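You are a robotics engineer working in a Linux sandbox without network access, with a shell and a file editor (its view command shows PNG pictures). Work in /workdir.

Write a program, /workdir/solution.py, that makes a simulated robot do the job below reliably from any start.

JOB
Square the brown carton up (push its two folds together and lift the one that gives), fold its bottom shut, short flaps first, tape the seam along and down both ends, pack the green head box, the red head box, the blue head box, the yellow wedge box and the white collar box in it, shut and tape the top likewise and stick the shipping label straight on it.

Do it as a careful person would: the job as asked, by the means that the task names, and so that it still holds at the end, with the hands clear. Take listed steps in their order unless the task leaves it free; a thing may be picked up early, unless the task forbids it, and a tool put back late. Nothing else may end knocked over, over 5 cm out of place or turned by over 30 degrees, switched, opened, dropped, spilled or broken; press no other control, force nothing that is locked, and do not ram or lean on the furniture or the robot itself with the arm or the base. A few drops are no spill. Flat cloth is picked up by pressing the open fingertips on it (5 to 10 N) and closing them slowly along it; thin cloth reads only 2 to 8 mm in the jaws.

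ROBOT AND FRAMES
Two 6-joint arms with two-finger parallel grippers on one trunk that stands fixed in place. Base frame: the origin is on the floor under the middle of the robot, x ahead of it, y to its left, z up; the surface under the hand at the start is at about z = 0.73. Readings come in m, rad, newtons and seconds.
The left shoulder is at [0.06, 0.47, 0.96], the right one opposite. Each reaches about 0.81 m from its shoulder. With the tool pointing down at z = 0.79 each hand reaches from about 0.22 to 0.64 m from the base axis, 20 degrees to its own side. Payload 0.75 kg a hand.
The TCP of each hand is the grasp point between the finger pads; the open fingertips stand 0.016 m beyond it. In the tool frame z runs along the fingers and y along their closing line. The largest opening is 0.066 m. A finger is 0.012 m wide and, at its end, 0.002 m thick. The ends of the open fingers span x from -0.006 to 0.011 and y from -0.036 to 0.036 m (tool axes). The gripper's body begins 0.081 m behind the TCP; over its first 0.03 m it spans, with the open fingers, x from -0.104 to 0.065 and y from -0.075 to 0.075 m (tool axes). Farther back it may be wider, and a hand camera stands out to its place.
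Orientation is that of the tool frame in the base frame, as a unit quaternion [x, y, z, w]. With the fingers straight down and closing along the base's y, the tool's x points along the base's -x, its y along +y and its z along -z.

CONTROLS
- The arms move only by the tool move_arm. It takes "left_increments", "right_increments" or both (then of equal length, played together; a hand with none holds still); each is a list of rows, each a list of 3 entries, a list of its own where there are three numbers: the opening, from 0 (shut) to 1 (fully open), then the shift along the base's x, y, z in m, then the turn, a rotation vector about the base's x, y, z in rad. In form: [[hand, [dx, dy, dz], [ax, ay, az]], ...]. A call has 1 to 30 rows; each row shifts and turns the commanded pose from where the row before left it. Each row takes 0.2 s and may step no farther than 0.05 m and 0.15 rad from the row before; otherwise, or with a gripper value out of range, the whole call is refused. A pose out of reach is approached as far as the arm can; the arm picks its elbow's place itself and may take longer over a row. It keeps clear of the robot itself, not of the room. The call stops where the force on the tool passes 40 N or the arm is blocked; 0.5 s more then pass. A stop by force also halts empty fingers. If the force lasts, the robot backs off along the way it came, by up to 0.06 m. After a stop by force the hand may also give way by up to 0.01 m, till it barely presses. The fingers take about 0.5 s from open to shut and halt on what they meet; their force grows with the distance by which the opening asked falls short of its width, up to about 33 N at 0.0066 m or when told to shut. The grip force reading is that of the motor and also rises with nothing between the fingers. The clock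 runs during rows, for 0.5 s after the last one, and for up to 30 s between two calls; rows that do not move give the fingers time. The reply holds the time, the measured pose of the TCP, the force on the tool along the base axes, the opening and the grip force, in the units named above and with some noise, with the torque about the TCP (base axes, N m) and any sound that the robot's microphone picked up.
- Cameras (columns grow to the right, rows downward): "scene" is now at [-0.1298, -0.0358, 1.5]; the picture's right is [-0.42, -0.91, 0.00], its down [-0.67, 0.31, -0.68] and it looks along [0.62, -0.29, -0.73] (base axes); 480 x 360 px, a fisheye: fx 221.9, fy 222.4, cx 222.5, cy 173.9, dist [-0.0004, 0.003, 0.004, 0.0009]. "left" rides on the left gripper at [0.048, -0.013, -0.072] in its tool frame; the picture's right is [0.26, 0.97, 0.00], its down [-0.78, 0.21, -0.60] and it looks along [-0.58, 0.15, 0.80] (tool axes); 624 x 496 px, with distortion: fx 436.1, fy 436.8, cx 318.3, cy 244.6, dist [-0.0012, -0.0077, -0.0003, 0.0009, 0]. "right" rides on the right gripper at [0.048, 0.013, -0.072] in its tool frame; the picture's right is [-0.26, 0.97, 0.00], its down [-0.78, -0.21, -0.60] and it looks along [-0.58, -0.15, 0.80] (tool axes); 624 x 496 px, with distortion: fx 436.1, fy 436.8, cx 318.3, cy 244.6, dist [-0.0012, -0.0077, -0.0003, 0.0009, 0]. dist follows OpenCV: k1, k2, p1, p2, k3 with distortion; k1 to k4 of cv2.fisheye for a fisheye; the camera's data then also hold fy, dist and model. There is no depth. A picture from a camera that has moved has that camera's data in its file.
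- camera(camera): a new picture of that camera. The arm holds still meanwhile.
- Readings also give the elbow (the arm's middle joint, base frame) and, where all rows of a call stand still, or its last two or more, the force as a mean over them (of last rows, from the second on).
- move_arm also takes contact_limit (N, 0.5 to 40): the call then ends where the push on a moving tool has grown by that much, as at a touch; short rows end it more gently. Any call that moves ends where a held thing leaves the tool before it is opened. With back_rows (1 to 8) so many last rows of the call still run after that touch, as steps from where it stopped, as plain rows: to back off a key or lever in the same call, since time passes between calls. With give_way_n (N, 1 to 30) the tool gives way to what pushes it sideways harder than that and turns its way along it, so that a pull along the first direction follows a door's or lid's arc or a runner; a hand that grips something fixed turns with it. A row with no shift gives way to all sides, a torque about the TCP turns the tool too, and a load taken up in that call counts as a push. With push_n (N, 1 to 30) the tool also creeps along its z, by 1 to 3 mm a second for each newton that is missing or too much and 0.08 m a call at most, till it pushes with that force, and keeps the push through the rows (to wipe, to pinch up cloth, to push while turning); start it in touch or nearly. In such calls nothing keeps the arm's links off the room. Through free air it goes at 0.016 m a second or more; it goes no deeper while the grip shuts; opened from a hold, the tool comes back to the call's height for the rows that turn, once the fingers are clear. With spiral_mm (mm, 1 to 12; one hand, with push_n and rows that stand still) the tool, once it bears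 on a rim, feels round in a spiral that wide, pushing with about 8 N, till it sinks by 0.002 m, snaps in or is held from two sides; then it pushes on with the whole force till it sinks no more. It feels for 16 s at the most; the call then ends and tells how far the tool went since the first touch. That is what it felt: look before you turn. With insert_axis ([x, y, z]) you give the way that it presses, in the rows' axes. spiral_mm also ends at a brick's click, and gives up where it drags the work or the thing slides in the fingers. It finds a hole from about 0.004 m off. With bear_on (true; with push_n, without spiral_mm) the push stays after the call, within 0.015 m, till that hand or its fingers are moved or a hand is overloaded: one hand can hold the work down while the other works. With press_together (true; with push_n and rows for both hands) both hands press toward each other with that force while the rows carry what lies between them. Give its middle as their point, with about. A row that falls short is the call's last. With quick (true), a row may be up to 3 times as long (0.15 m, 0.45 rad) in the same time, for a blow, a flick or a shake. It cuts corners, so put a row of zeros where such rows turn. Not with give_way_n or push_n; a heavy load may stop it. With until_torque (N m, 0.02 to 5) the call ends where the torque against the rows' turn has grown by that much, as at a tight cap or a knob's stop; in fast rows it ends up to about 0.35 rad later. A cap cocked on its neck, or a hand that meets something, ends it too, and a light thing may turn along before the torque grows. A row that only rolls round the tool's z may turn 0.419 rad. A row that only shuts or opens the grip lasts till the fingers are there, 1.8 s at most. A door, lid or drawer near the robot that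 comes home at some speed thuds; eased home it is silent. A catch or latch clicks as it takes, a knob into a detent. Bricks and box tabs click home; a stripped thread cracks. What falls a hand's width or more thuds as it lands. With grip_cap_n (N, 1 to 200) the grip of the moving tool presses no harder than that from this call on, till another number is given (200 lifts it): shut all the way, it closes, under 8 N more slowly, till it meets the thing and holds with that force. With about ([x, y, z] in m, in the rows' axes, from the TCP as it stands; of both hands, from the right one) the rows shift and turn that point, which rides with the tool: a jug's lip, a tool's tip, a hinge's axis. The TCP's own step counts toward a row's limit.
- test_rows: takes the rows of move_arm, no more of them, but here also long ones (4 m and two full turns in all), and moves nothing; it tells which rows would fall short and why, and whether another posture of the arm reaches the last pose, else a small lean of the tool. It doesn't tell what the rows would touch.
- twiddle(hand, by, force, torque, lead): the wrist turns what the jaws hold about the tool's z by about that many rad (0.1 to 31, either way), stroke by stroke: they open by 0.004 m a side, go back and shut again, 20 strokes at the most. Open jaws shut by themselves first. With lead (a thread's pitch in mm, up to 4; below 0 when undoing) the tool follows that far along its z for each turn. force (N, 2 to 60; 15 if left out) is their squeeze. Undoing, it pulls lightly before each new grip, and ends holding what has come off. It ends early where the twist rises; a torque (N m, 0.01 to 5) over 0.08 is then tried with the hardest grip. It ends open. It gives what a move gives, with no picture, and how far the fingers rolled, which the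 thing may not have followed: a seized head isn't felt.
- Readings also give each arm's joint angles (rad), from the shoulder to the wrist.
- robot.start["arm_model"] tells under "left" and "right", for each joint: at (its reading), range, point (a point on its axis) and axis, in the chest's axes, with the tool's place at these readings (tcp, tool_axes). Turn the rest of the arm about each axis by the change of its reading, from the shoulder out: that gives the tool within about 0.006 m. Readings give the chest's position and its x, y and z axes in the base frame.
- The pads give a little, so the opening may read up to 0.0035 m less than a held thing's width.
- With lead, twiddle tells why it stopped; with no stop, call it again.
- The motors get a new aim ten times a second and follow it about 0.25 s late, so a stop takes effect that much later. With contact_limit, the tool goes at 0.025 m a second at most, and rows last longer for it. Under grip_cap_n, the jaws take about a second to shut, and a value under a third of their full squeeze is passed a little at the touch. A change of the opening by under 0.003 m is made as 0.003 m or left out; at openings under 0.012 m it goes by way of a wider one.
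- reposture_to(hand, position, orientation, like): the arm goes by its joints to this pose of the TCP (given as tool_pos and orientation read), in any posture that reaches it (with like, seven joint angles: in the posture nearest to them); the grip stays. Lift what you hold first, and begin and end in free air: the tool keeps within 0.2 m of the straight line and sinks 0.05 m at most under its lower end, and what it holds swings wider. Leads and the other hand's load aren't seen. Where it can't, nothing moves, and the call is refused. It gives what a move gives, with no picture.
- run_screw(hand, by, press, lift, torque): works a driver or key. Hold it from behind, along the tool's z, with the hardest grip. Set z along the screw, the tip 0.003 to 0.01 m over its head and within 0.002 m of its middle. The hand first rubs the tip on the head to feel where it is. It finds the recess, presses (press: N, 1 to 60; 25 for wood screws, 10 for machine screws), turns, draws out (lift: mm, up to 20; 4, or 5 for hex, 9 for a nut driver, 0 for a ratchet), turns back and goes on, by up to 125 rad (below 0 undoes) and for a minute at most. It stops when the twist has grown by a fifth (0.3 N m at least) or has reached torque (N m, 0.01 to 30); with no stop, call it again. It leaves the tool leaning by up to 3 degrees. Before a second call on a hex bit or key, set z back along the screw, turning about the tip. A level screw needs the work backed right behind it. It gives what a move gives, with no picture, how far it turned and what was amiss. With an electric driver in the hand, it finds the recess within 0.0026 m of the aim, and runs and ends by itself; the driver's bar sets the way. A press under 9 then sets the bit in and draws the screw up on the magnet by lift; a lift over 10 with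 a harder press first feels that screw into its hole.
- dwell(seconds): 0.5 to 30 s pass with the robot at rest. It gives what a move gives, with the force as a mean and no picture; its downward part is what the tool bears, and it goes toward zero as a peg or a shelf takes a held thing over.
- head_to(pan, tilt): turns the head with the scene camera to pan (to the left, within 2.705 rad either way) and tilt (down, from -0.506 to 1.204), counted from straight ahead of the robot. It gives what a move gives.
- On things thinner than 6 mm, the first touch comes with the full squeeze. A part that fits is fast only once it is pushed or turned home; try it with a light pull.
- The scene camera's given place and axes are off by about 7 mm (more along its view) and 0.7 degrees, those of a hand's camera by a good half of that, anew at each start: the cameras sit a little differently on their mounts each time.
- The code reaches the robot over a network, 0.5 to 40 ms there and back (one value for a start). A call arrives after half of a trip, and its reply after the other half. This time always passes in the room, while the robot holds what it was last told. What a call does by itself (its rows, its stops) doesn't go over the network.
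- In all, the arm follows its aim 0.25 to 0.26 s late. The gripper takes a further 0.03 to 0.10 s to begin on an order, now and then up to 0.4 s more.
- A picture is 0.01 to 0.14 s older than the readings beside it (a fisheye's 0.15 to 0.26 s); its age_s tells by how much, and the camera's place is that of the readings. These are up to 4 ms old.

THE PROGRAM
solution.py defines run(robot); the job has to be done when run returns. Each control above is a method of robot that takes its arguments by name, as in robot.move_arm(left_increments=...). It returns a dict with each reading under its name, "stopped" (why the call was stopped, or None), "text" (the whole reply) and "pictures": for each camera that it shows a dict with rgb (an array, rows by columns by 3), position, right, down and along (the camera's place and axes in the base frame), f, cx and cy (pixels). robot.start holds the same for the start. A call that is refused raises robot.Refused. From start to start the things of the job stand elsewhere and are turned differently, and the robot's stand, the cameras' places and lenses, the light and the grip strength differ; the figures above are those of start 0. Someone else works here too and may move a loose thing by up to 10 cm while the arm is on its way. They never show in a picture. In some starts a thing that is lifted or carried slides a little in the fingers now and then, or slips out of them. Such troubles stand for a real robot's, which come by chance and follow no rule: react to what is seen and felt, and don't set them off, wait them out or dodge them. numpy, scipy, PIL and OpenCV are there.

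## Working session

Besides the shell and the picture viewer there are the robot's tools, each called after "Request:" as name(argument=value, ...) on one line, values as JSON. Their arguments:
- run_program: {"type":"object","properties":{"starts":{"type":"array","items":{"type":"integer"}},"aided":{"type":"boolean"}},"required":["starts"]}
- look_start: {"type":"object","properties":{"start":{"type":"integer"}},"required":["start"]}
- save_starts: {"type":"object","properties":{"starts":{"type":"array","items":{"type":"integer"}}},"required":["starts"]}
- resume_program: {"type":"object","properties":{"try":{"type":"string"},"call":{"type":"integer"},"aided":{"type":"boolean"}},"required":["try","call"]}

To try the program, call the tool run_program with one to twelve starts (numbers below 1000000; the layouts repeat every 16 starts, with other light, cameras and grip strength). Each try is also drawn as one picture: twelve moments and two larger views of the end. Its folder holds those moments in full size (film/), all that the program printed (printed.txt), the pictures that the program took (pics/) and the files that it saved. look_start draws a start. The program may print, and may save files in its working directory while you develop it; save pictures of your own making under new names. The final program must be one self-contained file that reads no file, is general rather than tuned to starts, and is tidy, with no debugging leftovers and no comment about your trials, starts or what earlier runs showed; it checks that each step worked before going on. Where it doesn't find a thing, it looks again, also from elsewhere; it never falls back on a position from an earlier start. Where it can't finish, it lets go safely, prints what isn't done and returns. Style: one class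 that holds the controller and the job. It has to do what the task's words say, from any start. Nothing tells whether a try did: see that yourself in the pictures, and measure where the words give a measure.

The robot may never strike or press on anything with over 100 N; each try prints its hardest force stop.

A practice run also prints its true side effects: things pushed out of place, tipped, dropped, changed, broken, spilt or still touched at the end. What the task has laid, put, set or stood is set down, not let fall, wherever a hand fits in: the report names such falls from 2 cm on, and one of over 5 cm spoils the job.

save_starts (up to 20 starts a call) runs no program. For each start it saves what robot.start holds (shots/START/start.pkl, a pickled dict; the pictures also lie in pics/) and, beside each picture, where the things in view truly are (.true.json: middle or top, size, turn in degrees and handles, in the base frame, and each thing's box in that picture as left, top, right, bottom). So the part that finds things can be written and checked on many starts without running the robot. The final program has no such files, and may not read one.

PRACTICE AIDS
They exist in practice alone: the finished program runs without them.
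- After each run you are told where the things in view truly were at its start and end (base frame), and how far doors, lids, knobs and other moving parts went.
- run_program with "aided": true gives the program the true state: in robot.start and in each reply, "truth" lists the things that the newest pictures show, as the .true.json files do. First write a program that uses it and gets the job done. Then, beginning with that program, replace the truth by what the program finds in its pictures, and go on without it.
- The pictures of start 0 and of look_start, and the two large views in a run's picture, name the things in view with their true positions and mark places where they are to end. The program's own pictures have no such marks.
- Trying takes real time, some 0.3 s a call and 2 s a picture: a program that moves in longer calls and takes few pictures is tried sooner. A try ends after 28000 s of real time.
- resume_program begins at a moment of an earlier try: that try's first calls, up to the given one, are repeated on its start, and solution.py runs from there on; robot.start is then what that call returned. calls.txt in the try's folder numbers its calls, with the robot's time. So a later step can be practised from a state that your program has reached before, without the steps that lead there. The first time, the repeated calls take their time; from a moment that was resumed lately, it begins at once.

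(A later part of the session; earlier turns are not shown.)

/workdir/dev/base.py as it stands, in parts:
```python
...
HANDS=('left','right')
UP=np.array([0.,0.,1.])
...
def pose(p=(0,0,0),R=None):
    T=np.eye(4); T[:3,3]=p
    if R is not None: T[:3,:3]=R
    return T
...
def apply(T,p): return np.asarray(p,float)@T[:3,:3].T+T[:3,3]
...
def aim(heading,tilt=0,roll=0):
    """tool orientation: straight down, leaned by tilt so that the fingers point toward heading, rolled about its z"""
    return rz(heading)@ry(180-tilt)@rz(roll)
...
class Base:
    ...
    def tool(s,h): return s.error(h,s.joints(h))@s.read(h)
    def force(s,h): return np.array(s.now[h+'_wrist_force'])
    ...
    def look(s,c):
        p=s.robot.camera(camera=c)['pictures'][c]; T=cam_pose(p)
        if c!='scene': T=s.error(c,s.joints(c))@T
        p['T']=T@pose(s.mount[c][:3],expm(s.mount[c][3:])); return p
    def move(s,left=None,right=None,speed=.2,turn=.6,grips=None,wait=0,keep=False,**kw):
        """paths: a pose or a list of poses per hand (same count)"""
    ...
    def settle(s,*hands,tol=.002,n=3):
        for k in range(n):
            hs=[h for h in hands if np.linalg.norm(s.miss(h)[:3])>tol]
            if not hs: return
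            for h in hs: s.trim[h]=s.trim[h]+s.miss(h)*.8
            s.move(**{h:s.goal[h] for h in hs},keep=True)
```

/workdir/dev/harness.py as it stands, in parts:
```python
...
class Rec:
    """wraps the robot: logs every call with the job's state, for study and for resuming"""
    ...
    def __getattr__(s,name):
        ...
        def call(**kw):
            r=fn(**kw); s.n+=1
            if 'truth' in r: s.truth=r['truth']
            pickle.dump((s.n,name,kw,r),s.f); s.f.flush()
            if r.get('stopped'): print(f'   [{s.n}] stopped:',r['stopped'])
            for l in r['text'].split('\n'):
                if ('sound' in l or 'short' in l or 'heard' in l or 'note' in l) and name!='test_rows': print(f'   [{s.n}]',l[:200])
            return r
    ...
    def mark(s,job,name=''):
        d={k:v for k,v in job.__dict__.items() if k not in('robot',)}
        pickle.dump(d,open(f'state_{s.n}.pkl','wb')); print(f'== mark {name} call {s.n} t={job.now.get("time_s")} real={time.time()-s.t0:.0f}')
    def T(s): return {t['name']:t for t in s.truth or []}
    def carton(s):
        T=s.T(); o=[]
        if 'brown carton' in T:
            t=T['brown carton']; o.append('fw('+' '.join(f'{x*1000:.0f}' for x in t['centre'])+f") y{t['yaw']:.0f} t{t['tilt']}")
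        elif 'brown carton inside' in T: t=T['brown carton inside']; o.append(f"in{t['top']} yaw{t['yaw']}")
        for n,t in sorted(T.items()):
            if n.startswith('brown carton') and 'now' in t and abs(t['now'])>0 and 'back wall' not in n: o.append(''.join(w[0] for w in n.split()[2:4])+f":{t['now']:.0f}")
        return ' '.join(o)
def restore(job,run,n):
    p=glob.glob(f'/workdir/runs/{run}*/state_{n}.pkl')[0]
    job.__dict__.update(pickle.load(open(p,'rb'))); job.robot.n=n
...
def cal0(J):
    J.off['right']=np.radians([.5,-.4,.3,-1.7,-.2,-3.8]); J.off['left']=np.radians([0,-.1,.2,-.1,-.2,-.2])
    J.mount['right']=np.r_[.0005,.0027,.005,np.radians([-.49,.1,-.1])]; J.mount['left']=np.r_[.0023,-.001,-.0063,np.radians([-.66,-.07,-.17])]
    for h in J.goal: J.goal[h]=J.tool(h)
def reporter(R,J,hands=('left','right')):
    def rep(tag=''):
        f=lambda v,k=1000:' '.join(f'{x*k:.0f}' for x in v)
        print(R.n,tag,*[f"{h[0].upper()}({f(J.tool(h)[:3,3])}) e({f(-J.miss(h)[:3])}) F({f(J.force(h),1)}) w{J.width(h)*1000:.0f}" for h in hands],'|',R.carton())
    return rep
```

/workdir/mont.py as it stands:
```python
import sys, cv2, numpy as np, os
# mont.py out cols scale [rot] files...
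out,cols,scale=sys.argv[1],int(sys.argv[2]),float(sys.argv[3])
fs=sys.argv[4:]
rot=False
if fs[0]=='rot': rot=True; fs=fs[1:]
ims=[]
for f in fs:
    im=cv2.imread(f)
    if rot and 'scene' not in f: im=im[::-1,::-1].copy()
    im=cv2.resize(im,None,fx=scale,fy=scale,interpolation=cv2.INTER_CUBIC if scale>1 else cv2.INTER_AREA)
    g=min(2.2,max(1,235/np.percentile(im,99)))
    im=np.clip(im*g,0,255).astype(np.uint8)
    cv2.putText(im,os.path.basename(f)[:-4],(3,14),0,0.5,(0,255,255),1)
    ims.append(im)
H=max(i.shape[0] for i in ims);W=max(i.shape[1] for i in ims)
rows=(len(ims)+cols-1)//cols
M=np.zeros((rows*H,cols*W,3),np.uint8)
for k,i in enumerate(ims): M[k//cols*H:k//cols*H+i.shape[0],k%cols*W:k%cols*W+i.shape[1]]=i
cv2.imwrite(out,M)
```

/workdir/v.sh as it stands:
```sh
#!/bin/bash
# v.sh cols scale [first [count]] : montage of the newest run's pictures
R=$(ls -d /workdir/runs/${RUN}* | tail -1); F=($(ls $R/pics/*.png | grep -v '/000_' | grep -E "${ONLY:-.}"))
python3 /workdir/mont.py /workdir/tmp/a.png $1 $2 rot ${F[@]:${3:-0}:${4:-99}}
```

View /workdir/tmp/a.png

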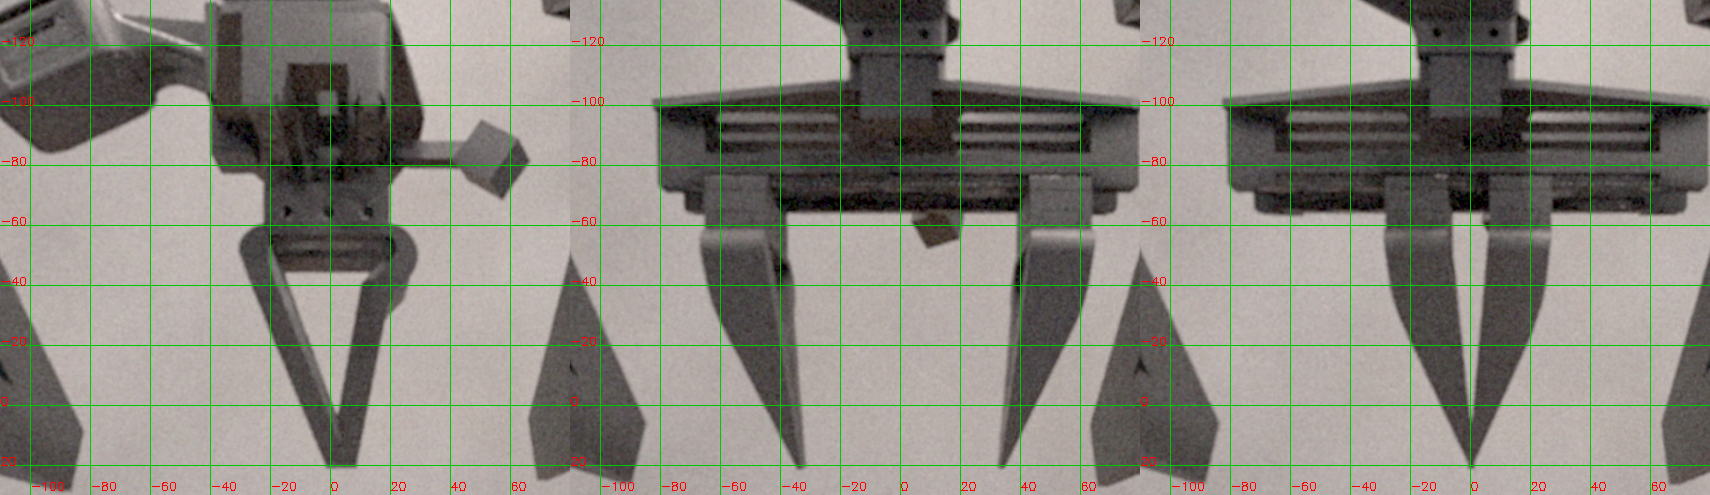

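```bash
cd /workdir/dev; cat >> harness.py <<'E'
def tip(p,R,off=(.0035,0,.017)): 
    import base; return base.pose(np.asarray(p,float)-R@np.array(off),R)
E
cat > x.py <<'E'
from base import *
from harness import *
def run(robot):
    R=Rec(robot); J=Base(R); cal0(J); rep=reporter(R,J)
    def wall(): return R.T()['brown carton left wall']
    J.move(left=tip([.355,.02,.84],aim(-90,25,45)),right=tip([.355,-.44,.84],aim(90,25,45)),grips={'left':0,'right':0})
    for tl,tr,hl,hr in ((25,25,0,.003),(25,8,0,.003),(45,45,0,.009),(45,45,.003,.011),(45,45,.003,.007)):
        RL=aim(-90,tl,90); RR=aim(90,tr,90)
        J.look('scene'); c=np.array(wall()['centre']); u=np.cross(UP,-np.array(wall()['axis'])); fl=c+u*.075; fr=c-u*.295; fl[2]=fr[2]=.73
        print('variant',tl,tr,hl,hr,fl,fr)
        J.move(left=tip(fl+u*.012+UP*.012,RL),right=tip(fr-u*.012+UP*.012,RR),speed=.1); J.settle('left','right',n=2)
        z={}
        for h in HANDS:
            J.move(**{h:pose(J.goal[h][:3,3]-UP*.03,J.goal[h][:3,:3])},speed=.02,contact_limit=4,keep=True); z[h]=apply(J.tool(h),[.0035,0,.017])[2]
        print(z); fl[2]=z['left']+hl-.002*(hl==0); fr[2]=z['right']+hr
        J.move(left=tip(fl+u*.005,RL),right=tip(fr-u*.005,RR),speed=.03); J.settle('right',n=2,tol=.001)
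        for k in range(1,9):
            J.move(left=tip(fl-u*.002*k,RL),right=tip(fr+u*.005*k+UP*.0005*k,RR),speed=.03,keep=True); rep(wall()['now'])
            if wall()['now']>5 or abs(J.force('right')[1])>26: break
        J.look('right'); R.mark(J)
        if wall()['now']>5: break
        J.move(left=tip(fl+u*.01,RL),right=tip(fr-u*.015,RR),speed=.05)
        J.move(left=tip(fl+u*.01+UP*.03,RL),right=tip(fr-u*.015+UP*.03,RR),speed=.1)
E
cat > ../p.sh <<'E'
#!/bin/bash
R=$(ls -d /workdir/runs/${RUN}* | tail -1); echo $R $(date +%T); grep -v '^\.\.\.\.\.' $R/printed.txt | grep -v 'changed by as much as was asked' | cut -c1-${W:-220}
E
```

```text
(no output)
```

Request:
run_program(starts=[0], aided=true)

```text
start 0: the program ran to its end; ended at 92 s after 101 calls; force stops 0; side effects: none; picture: runs/009_start0/film.png
truly, at the start (base frame, m): brown carton middle [0.355, -0.14, 0.732], turned -90.0 degrees; green head box middle [0.464, 0.138, 0.745], turned -101.0 degrees; brown carton inside top [0.313, -0.14, 0.808], turned -90.0 degrees; red head box middle [0.269, 0.167, 0.746], turned -108.0 degrees; blue head box middle [0.437, 0.229, 0.747], turned -171.0 degrees; yellow wedge box middle [0.625, 0.069, 0.745], turned 177.0 degrees; white collar box middle [0.55, 0.196, 0.744], turned 10.0 degrees; shipping label middle [0.585, -0.045, 0.805], turned -90.0 degrees; brown carton left wall middle [0.355, -0.105, 0.738], turned to 2.0 degrees (shut 90.0, open 0.0); brown carton left bottom flap middle [0.273, -0.105, 0.738], turned to 0.0 degrees (shut 90.0, open 0.0); brown carton front bottom flap middle [0.269, -0.14, 0.732], turned to 0.0 degrees (shut 90.0, open 0.0); brown carton left top flap middle [0.437, -0.105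, 0.738], turned to 0.0 degrees (shut 90.0, open 0.0); brown carton back bottom flap middle [0.269, -0.29, 0.741], turned to 0.0 degrees (shut 90.0, open 0.0); brown carton back wall middle [0.355, -0.29, 0.741], turned to 178.0 degrees (shut 90.0, open 0.0); brown carton front top flap middle [0.441, -0.14, 0.732], turned to 0.0 degrees (shut 90.0, open 0.0); brown carton back top flap middle [0.441, -0.29, 0.741], turned to 0.0 degrees (shut 90.0, open 0.0)
truly, at the end (base frame, m): brown carton middle [0.34, -0.083, 0.732], turned -90.0 degrees; green head box middle [0.464, 0.138, 0.745], turned -101.0 degrees; brown carton inside top [0.298, -0.083, 0.808], turned -90.0 degrees; red head box middle [0.269, 0.167, 0.746], turned -108.0 degrees; blue head box middle [0.437, 0.229, 0.747], turned -171.0 degrees; yellow wedge box middle [0.625, 0.069, 0.745], turned 177.0 degrees; white collar box middle [0.55, 0.196, 0.744], turned 10.0 degrees; shipping label middle [0.585, -0.045, 0.805], turned -90.0 degrees; brown carton left wall middle [0.34, -0.048, 0.738], turned to 2.0 degrees (shut 90.0, open 0.0); brown carton left bottom flap middle [0.257, -0.048, 0.738], turned to 0.2 degrees (shut 90.0, open 0.0); brown carton left top flap middle [0.422, -0.047, 0.738], turned to 0.2 degrees (shut 90.0, open 0.0); brown carton right wall middle [0.34, -0.268, 0.734], turned to 2.0 degrees (shut 90.0, open 0.0); brown carton front top flap middle [0.426, -0.082, 0.732], turned to 0.1 degrees (shut 90.0, open 0.0); red tape gun middle [0.409, -0.551, 0.759], turned 10.0 degrees; brown carton back wall middle [0.34, -0.233, 0.741], turned to 178.0 degrees (shut 90.0, open 0.0); brown carton back bottom flap middle [0.254, -0.233, 0.741], turned to 0.1 degrees (shut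 90.0, open 0.0)
truly, parts that move: brown carton left wall turns from 90 (shut) to 0 (open) degrees: 2 at the start, 2 to 2.5 on the way, 2 at the end; brown carton left bottom flap turns from 90 (shut) to 0 (open) degrees: 0 at the start, 0 to 0.2 on the way, 0.2 at the end; brown carton front bottom flap turns from 90 (shut) to 0 (open) degrees: 0 at the start, 0 to 0.3 on the way, 0.1 at the end; brown carton left top flap turns from 90 (shut) to 0 (open) degrees: 0 at the start, 0 to 0.2 on the way, 0.2 at the end; brown carton back bottom flap turns from 90 (shut) to 0 (open) degrees: 0 at the start, 0 to 0.1 on the way, 0.1 at the end; brown carton back wall turns from 90 (shut) to 0 (open) degrees: 178 at the start, 177.5 to 178 on the way, 178 at the end; brown carton front top flap turns from 90 (shut) to 0 (open) degrees: 0 at the start, 0 to 0.4 on the way, 0.1 at the end; brown carton back top flap turns from 90 (shut) to 0 (open) degrees: 0 at the start, -0.1 to 0.1 on the way, 0.1 at the end
 79) F(-3 6 -0) w0 R(338 -390 750) e(0 -1 -0) F(3 -2 -2) w0 | fw(341 -117 732) y-90 t0 bb:0 bt:0 fb:0 ft:0 lb:0 lt:0 lw:2
92 2.0 L(348 -31 832) e(10 -27 78) F(-2 5 -0) w0 R(339 -385 751) e(1 -1 1) F(2 -1 -3) w0 | fw(340 -111 732) y-90 t0 bb:0 bt:0 fb:0 ft:0 lb:0 lt:0 lw:2
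93 2.0 L(347 -32 832) e(9 -26 77) F(-1 4 1) w0 R(339 -381 752) e(1 -2 1) F(2 -0 -2) w0 | fw(340 -107 732) y-90 t0 bb:0 bt:0 fb:0 ft:0 lb:0 lt:0 lw:2
94 2.0 L(347 -33 832) e(9 -25 77) F(-2 2 1) w0 R(339 -376 752) e(1 -2 0) F(2 -2 -3) w0 | fw(340 -102 732) y-90 t0 bb:0 bt:0 fb:0 ft:0 lb:0 lt:0 lw:2
95 2.0 L(346 -33 832) e(9 -23 77) F(-1 2 1) w0 R(338 -371 753) e(0 -2 1) F(2 -2 -3) w0 | fw(340 -97 732) y-90 t0 bb:0 bt:0 fb:0 ft:0 lb:0 lt:0 lw:2
96 2.0 L(346 -34 832) e(8 -22 77) F(1 1 1) w0 R(339 -366 752) e(1 -2 -0) F(2 -1 -4) w0 | fw(340 -92 732) y-90 t0 bb:0 bt:0 fb:0 ft:0 lb:0 lt:0 lw:2
97 2.0 L(345 -34 825) e(7 -20 70) F(1 -2 -1) w0 R(339 -361 752) e(1 -2 -1) F(2 -2 -3) w0 | fw(340 -87 732) y-90 t0 bb:0 bt:0 fb:0 ft:0 lb:0 lt:0 lw:2
98 2.0 L(345 -34 827) e(7 -18 73) F(-2 2 0) w0 R(339 -356 753) e(1 -2 -1) F(1 -1 -4) w0 | fw(340 -83 732) y-90 t0 bb:0 bt:0 fb:0 ft:0 lb:0 lt:0 lw:2
== mark  call 99 t=89.7 real=170
....................................................................................................................................................................................................................................................................................................................................................................................................................................................................................................................................................................................................................................................................................................................................................................................................................................................................................................................................................................................................................................................................................................................................................................................................................................................................................................................................................
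```

```bash
cd /workdir; ./p.sh; ONLY=right ./v.sh 5 0.6
```

```text
/workdir/runs/009_start0 09:44:51
variant 25 25 0 0.003 [ 0.355 -0.03   0.73 ] [ 0.355 -0.4    0.73 ]
{'left': np.float64(0.7274818299862412), 'right': np.float64(0.7301134577176347)}
11 2.0 L(355 -20 742) e(3 5 2) F(-4 8 3) w0 R(360 -407 748) e(2 -5 -1) F(2 -4 -2) w0 | fw(355 -139 732) y-90 t0 lw:2
12 2.0 L(355 -20 742) e(3 7 1) F(-4 10 4) w0 R(363 -407 749) e(4 -10 -1) F(2 -6 -3) w0 | fw(357 -139 732) y-89 t0 lw:2
13 2.0 L(357 -21 742) e(5 8 2) F(-5 13 6) w0 R(364 -407 749) e(6 -15 -1) F(1 -8 -3) w0 | fw(358 -139 732) y-89 t0 lw:2
14 2.0 L(359 -20 742) e(7 11 1) F(-5 14 7) w0 R(366 -406 750) e(7 -19 -1) F(2 -12 -2) w0 | fw(360 -138 732) y-89 t0 lw:2
15 2.0 L(363 -19 742) e(11 14 2) F(-5 18 9) w0 R(367 -405 750) e(8 -23 -1) F(1 -15 -2) w0 | fw(363 -137 732) y-90 t0 lw:2
16 2.0 L(365 -18 743) e(13 16 2) F(-7 21 10) w0 R(368 -404 750) e(10 -27 -2) F(3 -19 -3) w0 | fw(365 -136 732) y-90 t0 lw:2
17 2.0 L(369 -18 743) e(17 19 2) F(-7 22 13) w0 R(369 -403 750) e(11 -31 -2) F(2 -21 -2) w0 | fw(368 -135 732) y-90 t0 lw:2
18 2.5 L(369 -18 743) e(18 21 2) F(-9 27 16) w0 R(370 -403 749) e(12 -36 -3) F(0 -24 -1) w0 | fw(369 -135 732) y-90 t0 fb:0 lw:2
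== mark  call 19 t=20.7 real=29
variant 25 8 0 0.003 [ 0.355 -0.019  0.73 ] [ 0.355 -0.389  0.73 ]
{'left': np.float64(0.7327326686174942), 'right': np.float64(0.729623055785113)}
31 2.0 L(356 -8 747) e(4 6 1) F(-3 9 3) w0 R(356 -391 750) e(-3 -4 -0) F(-1 -6 0) w0 | fw(356 -125 734) y-90 t1 ft:0 lw:2 rw:2
32 2.0 L(357 -8 747) e(5 8 1) F(-4 13 5) w0 R(356 -390 750) e(-2 -9 -0) F(-2 -9 1) w0 | fw(357 -125 734) y-90 t1 ft:0 lw:2 rw:2
33 2.0 L(358 -8 746) e(7 10 -0) F(-5 14 6) w0 R(356 -390 750) e(-2 -14 -1) F(-4 -11 3) w0 | fw(358 -125 733) y-90 t1 ft:0 lw:2 rw:2
34 2.0 L(359 -7 746) e(8 13 -0) F(-5 15 4) w0 R(356 -390 751) e(-2 -18 -1) F(-3 -14 3) w0 | fw(358 -125 733) y-90 t1 ft:0 lw:2 rw:2
35 2.0 L(361 -7 745) e(10 15 -1) F(-5 17 6) w0 R(357 -389 751) e(-1 -23 -1) F(-4 -18 5) w0 | fw(360 -124 733) y-91 t1 ft:0 lw:2 rw:2
36 2.0 L(364 -5 744) e(12 19 -2) F(-5 19 7) w0 R(359 -387 752) e(0 -26 -1) F(-5 -20 7) w0 | fw(362 -123 732) y-91 t0 ft:0 lw:2 rw:2
37 2.0 L(366 -4 743) e(15 22 -3) F(-6 22 8) w0 R(359 -386 752) e(1 -30 -1) F(-5 -23 8) w0 | fw(364 -121 732) y-91 t0 ft:0 lw:2 rw:2
38 2.2 L(370 -2 743) e(19 25 -3) F(-7 26 10) w0 R(362 -385 753) e(3 -33 -0) F(-3 -24 0) w0 | fw(368 -119 732) y-91 t0 ft:0 lw:2 rw:2
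== mark  call 39 t=38.3 real=64
variant 45 45 0 0.009 [ 0.352 -0.008  0.73 ] [ 0.352 -0.378  0.73 ]
   [43] left hand out of reach, approached as far as the arm can: row 4 (row 4: joint 6 at its end (1 is at the shoulder); short by 0.005 m and 0.052 rad)
   [44] left hand out of reach, approached as far as the arm can: row 1 (row 1: joint 6 at its end (1 is at the shoulder); short by 0.011 m and 0.14 rad)
   [45] left hand out of reach, approached as far as the arm can: row 1 (row 1: joint 6 at its end (1 is at the shoulder); short by 0.009 m and 0.14 rad)
   [46] left hand out of reach, approached as far as the arm can: row 4 (row 4: joint 6 at its end (1 is at the shoulder); short by 0.005 m and 0.017 rad)
{'left': np.float64(0.7439350462989693), 'right': np.float64(0.7302839561680792)}
   [48] left hand out of reach, approached as far as the arm can: row 1 (row 1: joint 6 at its end (1 is at the shoulder); short by 0.004 m and 0.087 rad)
51 2.0 L(350 -0 759) e(2 -2 5) F(-3 4 0) w0 R(357 -386 752) e(1 -1 0) F(2 -1 -3) w0 | fw(350 -119 743) y-90 t4 fb:0 ft:0 lw:2
52 2.0 L(350 -2 759) e(1 -2 5) F(-3 5 2) w0 R(356 -381 752) e(0 -1 0) F(2 -2 -4) w0 | fw(350 -121 743) y-90 t4 fb:0 ft:0 lw:2
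53 2.0 L(350 -4 759) e(2 -2 5) F(-3 4 1) w0 R(356 -376 753) e(1 -1 -0) F(2 -0 -3) w0 | fw(350 -124 743) y-90 t4 fb:0 ft:0 lw:2
54 2.0 L(350 -6 759) e(2 -2 5) F(-3 3 2) w0 R(356 -370 753) e(0 -0 -0) F(3 -1 -3) w0 | fw(350 -125 743) y-90 t4 fb:0 ft:0 lw:2
55 2.0 L(350 -8 760) e(2 -2 6) F(-3 5 1) w0 R(356 -365 754) e(0 -0 0) F(3 -1 -3) w0 | fw(350 -127 743) y-90 t4 fb:0 ft:0 lw:2
56 2.0 L(351 -10 760) e(2 -2 6) F(-2 4 1) w0 R(356 -361 754) e(1 -1 -0) F(2 -1 -3) w0 | fw(351 -129 743) y-90 t4 fb:0 ft:0 lw:2
57 2.0 L(350 -11 760) e(2 -1 6) F(-2 4 1) w0 R(356 -356 755) e(0 -1 1) F(2 -1 -4) w0 | fw(350 -131 743) y-90 t4 fb:0 ft:0 lw:2
58 2.0 L(350 -14 759) e(2 -2 5) F(-3 3 1) w0 R(356 -352 755) e(0 -2 -0) F(2 0 -2) w0 | fw(350 -133 743) y-90 t4 fb:0 ft:0 lw:2
== mark  call 59 t=55.3 real=98
variant 45 45 0.003 0.011 [ 0.3438 -0.003   0.73  ] [ 0.3401 -0.373   0.73  ]
   [63] left hand out of reach, approached as far as the arm can: row 2 (row 2: joint 6 at its end (1 is at the shoulder); short by 0.008 m and 0.0 rad)
   [64] left hand out of reach, approached as far as the arm can: row 1 (row 1: joint 6 at its end (1 is at the shoulder); short by 0.017 m and 0.14 rad)
   [65] left hand out of reach, approached as far as the arm can: row 1 (row 1: joint 6 at its end (1 is at the shoulder); short by 0.016 m and 0.14 rad)
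   [66] left hand out of reach, approached as far as the arm can: row 5 (row 5: joint 6 at its end (1 is at the shoulder); short by 0.005 m and 0.017 rad)
{'left': np.float64(0.7391727639960929), 'right': np.float64(0.7301126658828202)}
71 2.0 L(350 -17 810) e(10 -24 56) F(-4 6 1) w0 R(343 -381 754) e(-1 -1 0) F(2 -2 -2) w0 | fw(348 -130 777) y-90 t11 fb:0 ft:0 lw:2
72 2.0 L(350 -18 810) e(10 -23 56) F(-3 6 -0) w0 R(343 -376 755) e(-0 -0 1) F(0 -2 -2) w0 | fw(349 -131 777) y-90 t11 fb:0 ft:0 lw:2
73 2.0 L(352 -19 809) e(12 -22 54) F(-2 9 0) w0 R(344 -372 755) e(1 -2 1) F(3 -3 -1) w0 | fw(350 -132 776) y-91 t11 fb:0 ft:0 lw:2
74 2.0 L(353 -19 808) e(13 -20 54) F(-3 8 -1) w0 R(345 -367 756) e(1 -2 1) F(2 -3 -0) w0 | fw(351 -133 776) y-91 t11 fb:0 ft:0 lw:2
75 2.0 L(354 -21 808) e(14 -20 54) F(-4 10 1) w0 R(346 -364 757) e(2 -4 2) F(2 -3 2) w0 | fw(352 -134 775) y-91 t11 fb:0 ft:0 lw:2
76 2.0 L(354 -21 807) e(14 -18 53) F(-4 11 2) w0 R(346 -359 758) e(3 -4 2) F(2 -5 2) w0 | fw(352 -134 775) y-91 t11 fb:0 ft:0 lw:2
77 2.0 L(355 -22 807) e(15 -17 52) F(-4 11 1) w0 R(347 -354 759) e(3 -4 2) F(2 -5 2) w0 | fw(353 -135 775) y-91 t11 fb:0 ft:0 lw:2
78 2.0 L(356 -22 805) e(16 -15 50) F(-4 12 0) w0 R(347 -350 760) e(3 -5 3) F(1 -6 3) w0 | fw(353 -135 773) y-91 t10 fb:0 ft:0 lw:2
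== mark  call 79 t=72.8 real=138
variant 45 45 0.003 0.007 [ 0.3415 -0.012   0.73  ] [ 0.3341 -0.382   0.73  ]
   [86] left hand out of reach, approached as far as the arm can: row 1 (row 1: joint 6 at its end (1 is at the shoulder); short by 0.005 m and 0.14 rad)
{'left': np.float64(0.7397160062884514), 'right': np.float64(0.7304410127638751)}
   [88] heard: thud
91 2.0 L(347 -30 833) e(9 -28 79) F(-3 6 -0) w0 R(338 -390 750) e(0 -1 -0) F(3 -2 -2) w0 | fw(341 -117 732) y-90 t0 bb:0 bt:0 fb:0 ft:0 lb:0 lt:0 lw:2
92 2.0 L(348 -31 832) e(10 -27 78) F(-2 5 -0) w0 R(339 -385 751) e(1 -1 1) F(2 -1 -3) w0 | fw(340 -111 732) y-90 t0 bb:0 bt:0 fb:0 ft:0 lb:0 lt:0 lw:2
93 2.0 L(347 -32 832) e(9 -26 77) F(-1 4 1) w0 R(339 -381 752) e(1 -2 1) F(2 -0 -2) w0 | fw(340 -107 732) y-90 t0 bb:0 bt:0 fb:0 ft:0 lb:0 lt:0 lw:2
94 2.0 L(347 -33 832) e(9 -25 77) F(-2 2 1) w0 R(339 -376 752) e(1 -2 0) F(2 -2 -3) w0 | fw(340 -102 732) y-90 t0 bb:0 bt:0 fb:0 ft:0 lb:0 lt:0 lw:2
95 2.0 L(346 -33 832) e(9 -23 77) F(-1 2 1) w0 R(338 -371 753) e(0 -2 1) F(2 -2 -3) w0 | fw(340 -97 732) y-90 t0 bb:0 bt:0 fb:0 ft:0 lb:0 lt:0 lw:2
96 2.0 L(346 -34 832) e(8 -22 77) F(1 1 1) w0 R(339 -366 752) e(1 -2 -0) F(2 -1 -4) w0 | fw(340 -92 732) y-90 t0 bb:0 bt:0 fb:0 ft:0 lb:0 lt:0 lw:2
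97 2.0 L(345 -34 825) e(7 -20 70) F(1 -2 -1) w0 R(339 -361 752) e(1 -2 -1) F(2 -2 -3) w0 | fw(340 -87 732) y-90 t0 bb:0 bt:0 fb:0 ft:0 lb:0 lt:0 lw:2
98 2.0 L(345 -34 827) e(7 -18 73) F(-2 2 0) w0 R(339 -356 753) e(1 -2 -1) F(1 -1 -4) w0 | fw(340 -83 732) y-90 t0 bb:0 bt:0 fb:0 ft:0 lb:0 lt:0 lw:2
== mark  call 99 t=89.7 real=170
```

View /workdir/tmp/a.png

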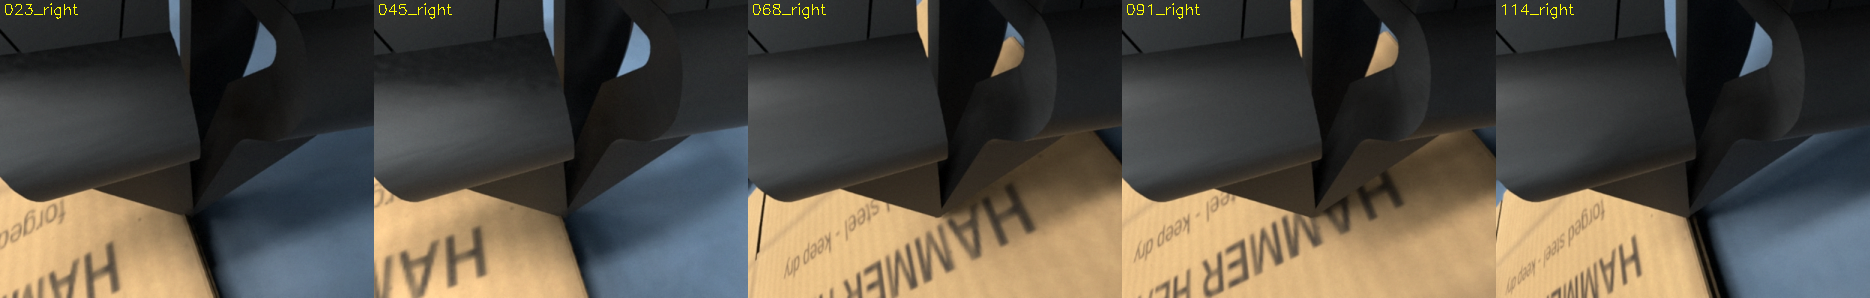

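```bash
cd /workdir/dev; sed -i "s/abs(t\['now'\])>0 and/abs(t['now'])>=1.5 and 'right wall' not in n and/" harness.py; sed -i "s/print(f'   \[{s.n}\]',l\[:200\])/print(f'   [{s.n}]',l.replace('out of reach, approached as far as the arm can','SHORT').replace('(1 is at the shoulder)','')[:160])/" harness.py
cat > x.py <<'E'
from base import *
from harness import *
def run(robot):
    R=Rec(robot); J=Base(R); restore(J,'009',19); rep=reporter(R,J)
    def wall(): return R.T()['brown carton left wall']
    def sh(T,d): return pose(T[:3,3]+d,T[:3,:3])
    J.look('scene')
    for k in range(1,9):
        J.move(left=sh(J.goal['left'],[-.002,-.001,0]),right=sh(J.goal['right'],[-.002,.003,.002]),speed=.03,keep=True); rep(wall()['now'])
        if wall()['now']>8: break
    J.look('scene'); R.mark(J)
    if wall()['now']<8: return
    J.move(left=J.tool('left'),right=sh(J.tool('right'),[0,.003,0]),wait=2); rep()
    w=wall(); a0=w['now']; arc=lambda a:np.array([0,-np.cos(np.radians(a)),np.sin(np.radians(a))])
    T0=J.tool('right')
    for a in range(int(a0)+8,100,8):
        J.move(right=sh(T0,(.15-.0001*a)*arc(a)-.15*arc(a0)+[0,.004,0]),speed=.05); rep()
    J.look('scene'); J.look('left'); R.mark(J)
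    J.move(right=sh(J.goal['right'],[0,-.08,0]),speed=.03,wait=2); rep(); R.dwell(seconds=3); rep(); J.look('scene')
E
```

```text
(no output)
```

Request:
resume_program(try="runs/009_start0", call=19, aided=true)

```text
start 0: the program ran to its end; ended at 27 s after 10 calls; force stops 0; side effects: order carton is still touched; order carton right is still touched; order carton left is still touched; picture: runs/010_start0/film.png
truly, at the start (base frame, m): brown carton middle [0.355, -0.14, 0.732], turned -90.0 degrees; green head box middle [0.464, 0.138, 0.745], turned -101.0 degrees; brown carton inside top [0.313, -0.14, 0.808], turned -90.0 degrees; red head box middle [0.269, 0.167, 0.746], turned -108.0 degrees; blue head box middle [0.437, 0.229, 0.747], turned -171.0 degrees; yellow wedge box middle [0.625, 0.069, 0.745], turned 177.0 degrees; white collar box middle [0.55, 0.196, 0.744], turned 10.0 degrees; shipping label middle [0.585, -0.045, 0.805], turned -90.0 degrees; brown carton left wall middle [0.355, -0.105, 0.738], turned to 2.0 degrees (shut 90.0, open 0.0); brown carton left bottom flap middle [0.273, -0.105, 0.738], turned to 0.0 degrees (shut 90.0, open 0.0); brown carton front bottom flap middle [0.269, -0.14, 0.732], turned to 0.0 degrees (shut 90.0, open 0.0); brown carton left top flap middle [0.437, -0.105, 0.738], turned to 0.0 degrees (shut 90.0, open 0.0); brown carton back bottom flap middle [0.269, -0.29, 0.741], turned to 0.0 degrees (shut 90.0, open 0.0); brown carton back wall middle [0.355, -0.29, 0.741], turned to 178.0 degrees (shut 90.0, open 0.0); brown carton front top flap middle [0.441, -0.14, 0.732], turned to 0.0 degrees (shut 90.0, open 0.0); brown carton back top flap middle [0.441, -0.29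, 0.741], turned to 0.0 degrees (shut 90.0, open 0.0)
truly, at the end (base frame, m): brown carton middle [0.37, -0.135, 0.733], turned -90.0 degrees; green head box middle [0.464, 0.138, 0.745], turned -101.0 degrees; brown carton inside top [0.328, -0.134, 0.81], turned -90.0 degrees; red head box middle [0.269, 0.167, 0.746], turned -108.0 degrees; blue head box middle [0.437, 0.229, 0.747], turned -171.0 degrees; yellow wedge box middle [0.625, 0.069, 0.745], turned 177.0 degrees; white collar box middle [0.55, 0.196, 0.744], turned 10.0 degrees; shipping label middle [0.585, -0.045, 0.805], turned -90.0 degrees; brown carton left wall middle [0.37, -0.099, 0.744], turned to 5.3 degrees (shut 90.0, open 0.0); brown carton right wall middle [0.37, -0.32, 0.743], turned to 5.3 degrees (shut 90.0, open 0.0); brown carton left top flap middle [0.453, -0.099, 0.744], turned to 0.0 degrees (shut 90.0, open 0.0); brown carton left bottom flap middle [0.288, -0.099, 0.744], turned to 0.0 degrees (shut 90.0, open 0.0); brown carton back wall middle [0.37, -0.284, 0.754], turned to 174.7 degrees (shut 90.0, open 0.0); brown carton front top flap middle [0.457, -0.135, 0.734], turned to 0.0 degrees (shut 90.0, open 0.0); brown carton front bottom flap middle [0.284, -0.135, 0.733], turned to 0.1 degrees (shut 90.0, open 0.0); brown carton back top flap middle [0.456, -0.284, 0.754], turned to 0.0 degrees (shut 90.0, open 0.0)
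truly, parts that move: brown carton left wall turns from 90 (shut) to 0 (open) degrees: 2 at the start, 2 to 5.6 on the way, 5.3 at the end; brown carton left bottom flap turns from 90 (shut) to 0 (open) degrees: 0 at the start, 0 to 0 on the way, 0 at the end; brown carton front bottom flap turns from 90 (shut) to 0 (open) degrees: 0 at the start, 0 to 0.1 on the way, 0.1 at the end; brown carton left top flap turns from 90 (shut) to 0 (open) degrees: 0 at the start, 0 to 0 on the way, 0 at the end; brown carton back bottom flap turns from 90 (shut) to 0 (open) degrees: 0 at the start, 0 to 0 on the way, 0 at the end; brown carton back wall turns from 90 (shut) to 0 (open) degrees: 178 at the start, 174.4 to 178 on the way, 174.7 at the end; brown carton front top flap turns from 90 (shut) to 0 (open) degrees: 0 at the start, 0 to 0 on the way, 0 at the end; brown carton back top flap turns from 90 (shut) to 0 (open) degrees: 0 at the start, 0 to 0 on the way, 0 at the end
21 3.4 L(370 -18 743) e(20 22 2) F(-8 26 14) w0 R(373 -403 752) e(16 -39 -3) F(3 -26 -2) w0 | fw(370 -135 732) y-90 t0 lw:3
22 4.0 L(370 -18 743) e(23 23 2) F(-6 24 16) w0 R(373 -403 754) e(18 -42 -3) F(3 -27 -1) w0 | fw(370 -135 732) y-90 t0 lw:4
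23 5.1 L(370 -18 743) e(25 24 2) F(-4 24 16) w0 R(373 -403 757) e(20 -44 -2) F(3 -30 -0) w0 | fw(370 -135 732) y-90 t0 lw:5
   [24] stopped: stopped in row 1 (right hand): the arm was blocked; the commanded pose is now the measured one
24 5.6 L(370 -17 743) e(-0 -0 -0) F(-1 1 2) w0 R(373 -403 759) e(-0 -0 -0) F(-1 -1 1) w0 | fw(371 -135 732) y-90 t0 lw:6
25 5.4 L(370 -17 743) e(2 1 -0) F(2 -1 2) w0 R(373 -403 759) e(2 -3 -2) F(3 -3 -3) w0 | fw(371 -135 732) y-90 t0 lw:5
26 5.3 L(370 -18 743) e(4 2 -0) F(2 -0 2) w0 R(370 -403 758) e(2 -6 -4) F(3 -4 0) w0 | fw(371 -135 732) y-90 t0 lw:5
27 5.3 L(370 -18 743) e(6 3 -0) F(2 0 2) w0 R(370 -403 761) e(4 -9 -3) F(4 -4 -4) w0 | fw(370 -135 733) y-90 t0 lw:5
28 5.3 L(370 -18 743) e(8 4 -0) F(2 2 4) w0 R(370 -403 764) e(5 -12 -3) F(4 -7 -3) w0 | fw(370 -135 733) y-90 t1 lw:5
== mark  call 29 t=27.5 real=18
....................................................................................................................................................................................................................................................................................................................................................................................................................................................................................................................................................................................................................................................................................................................................................................................................................................................................................................................................................................................................................................................................................................................................................................................................................................................................................................................................................
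```

```bash
cd /workdir; ./p.sh; ./v.sh 3 1 2
```

```text
/workdir/runs/010_start0 09:47:17
21 3.4 L(370 -18 743) e(20 22 2) F(-8 26 14) w0 R(373 -403 752) e(16 -39 -3) F(3 -26 -2) w0 | fw(370 -135 732) y-90 t0 lw:3
22 4.0 L(370 -18 743) e(23 23 2) F(-6 24 16) w0 R(373 -403 754) e(18 -42 -3) F(3 -27 -1) w0 | fw(370 -135 732) y-90 t0 lw:4
23 5.1 L(370 -18 743) e(25 24 2) F(-4 24 16) w0 R(373 -403 757) e(20 -44 -2) F(3 -30 -0) w0 | fw(370 -135 732) y-90 t0 lw:5
   [24] stopped: stopped in row 1 (right hand): the arm was blocked; the commanded pose is now the measured one
24 5.6 L(370 -17 743) e(-0 -0 -0) F(-1 1 2) w0 R(373 -403 759) e(-0 -0 -0) F(-1 -1 1) w0 | fw(371 -135 732) y-90 t0 lw:6
25 5.4 L(370 -17 743) e(2 1 -0) F(2 -1 2) w0 R(373 -403 759) e(2 -3 -2) F(3 -3 -3) w0 | fw(371 -135 732) y-90 t0 lw:5
26 5.3 L(370 -18 743) e(4 2 -0) F(2 -0 2) w0 R(370 -403 758) e(2 -6 -4) F(3 -4 0) w0 | fw(371 -135 732) y-90 t0 lw:5
27 5.3 L(370 -18 743) e(6 3 -0) F(2 0 2) w0 R(370 -403 761) e(4 -9 -3) F(4 -4 -4) w0 | fw(370 -135 733) y-90 t0 lw:5
28 5.3 L(370 -18 743) e(8 4 -0) F(2 2 4) w0 R(370 -403 764) e(5 -12 -3) F(4 -7 -3) w0 | fw(370 -135 733) y-90 t1 lw:5
== mark  call 29 t=27.5 real=18
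```

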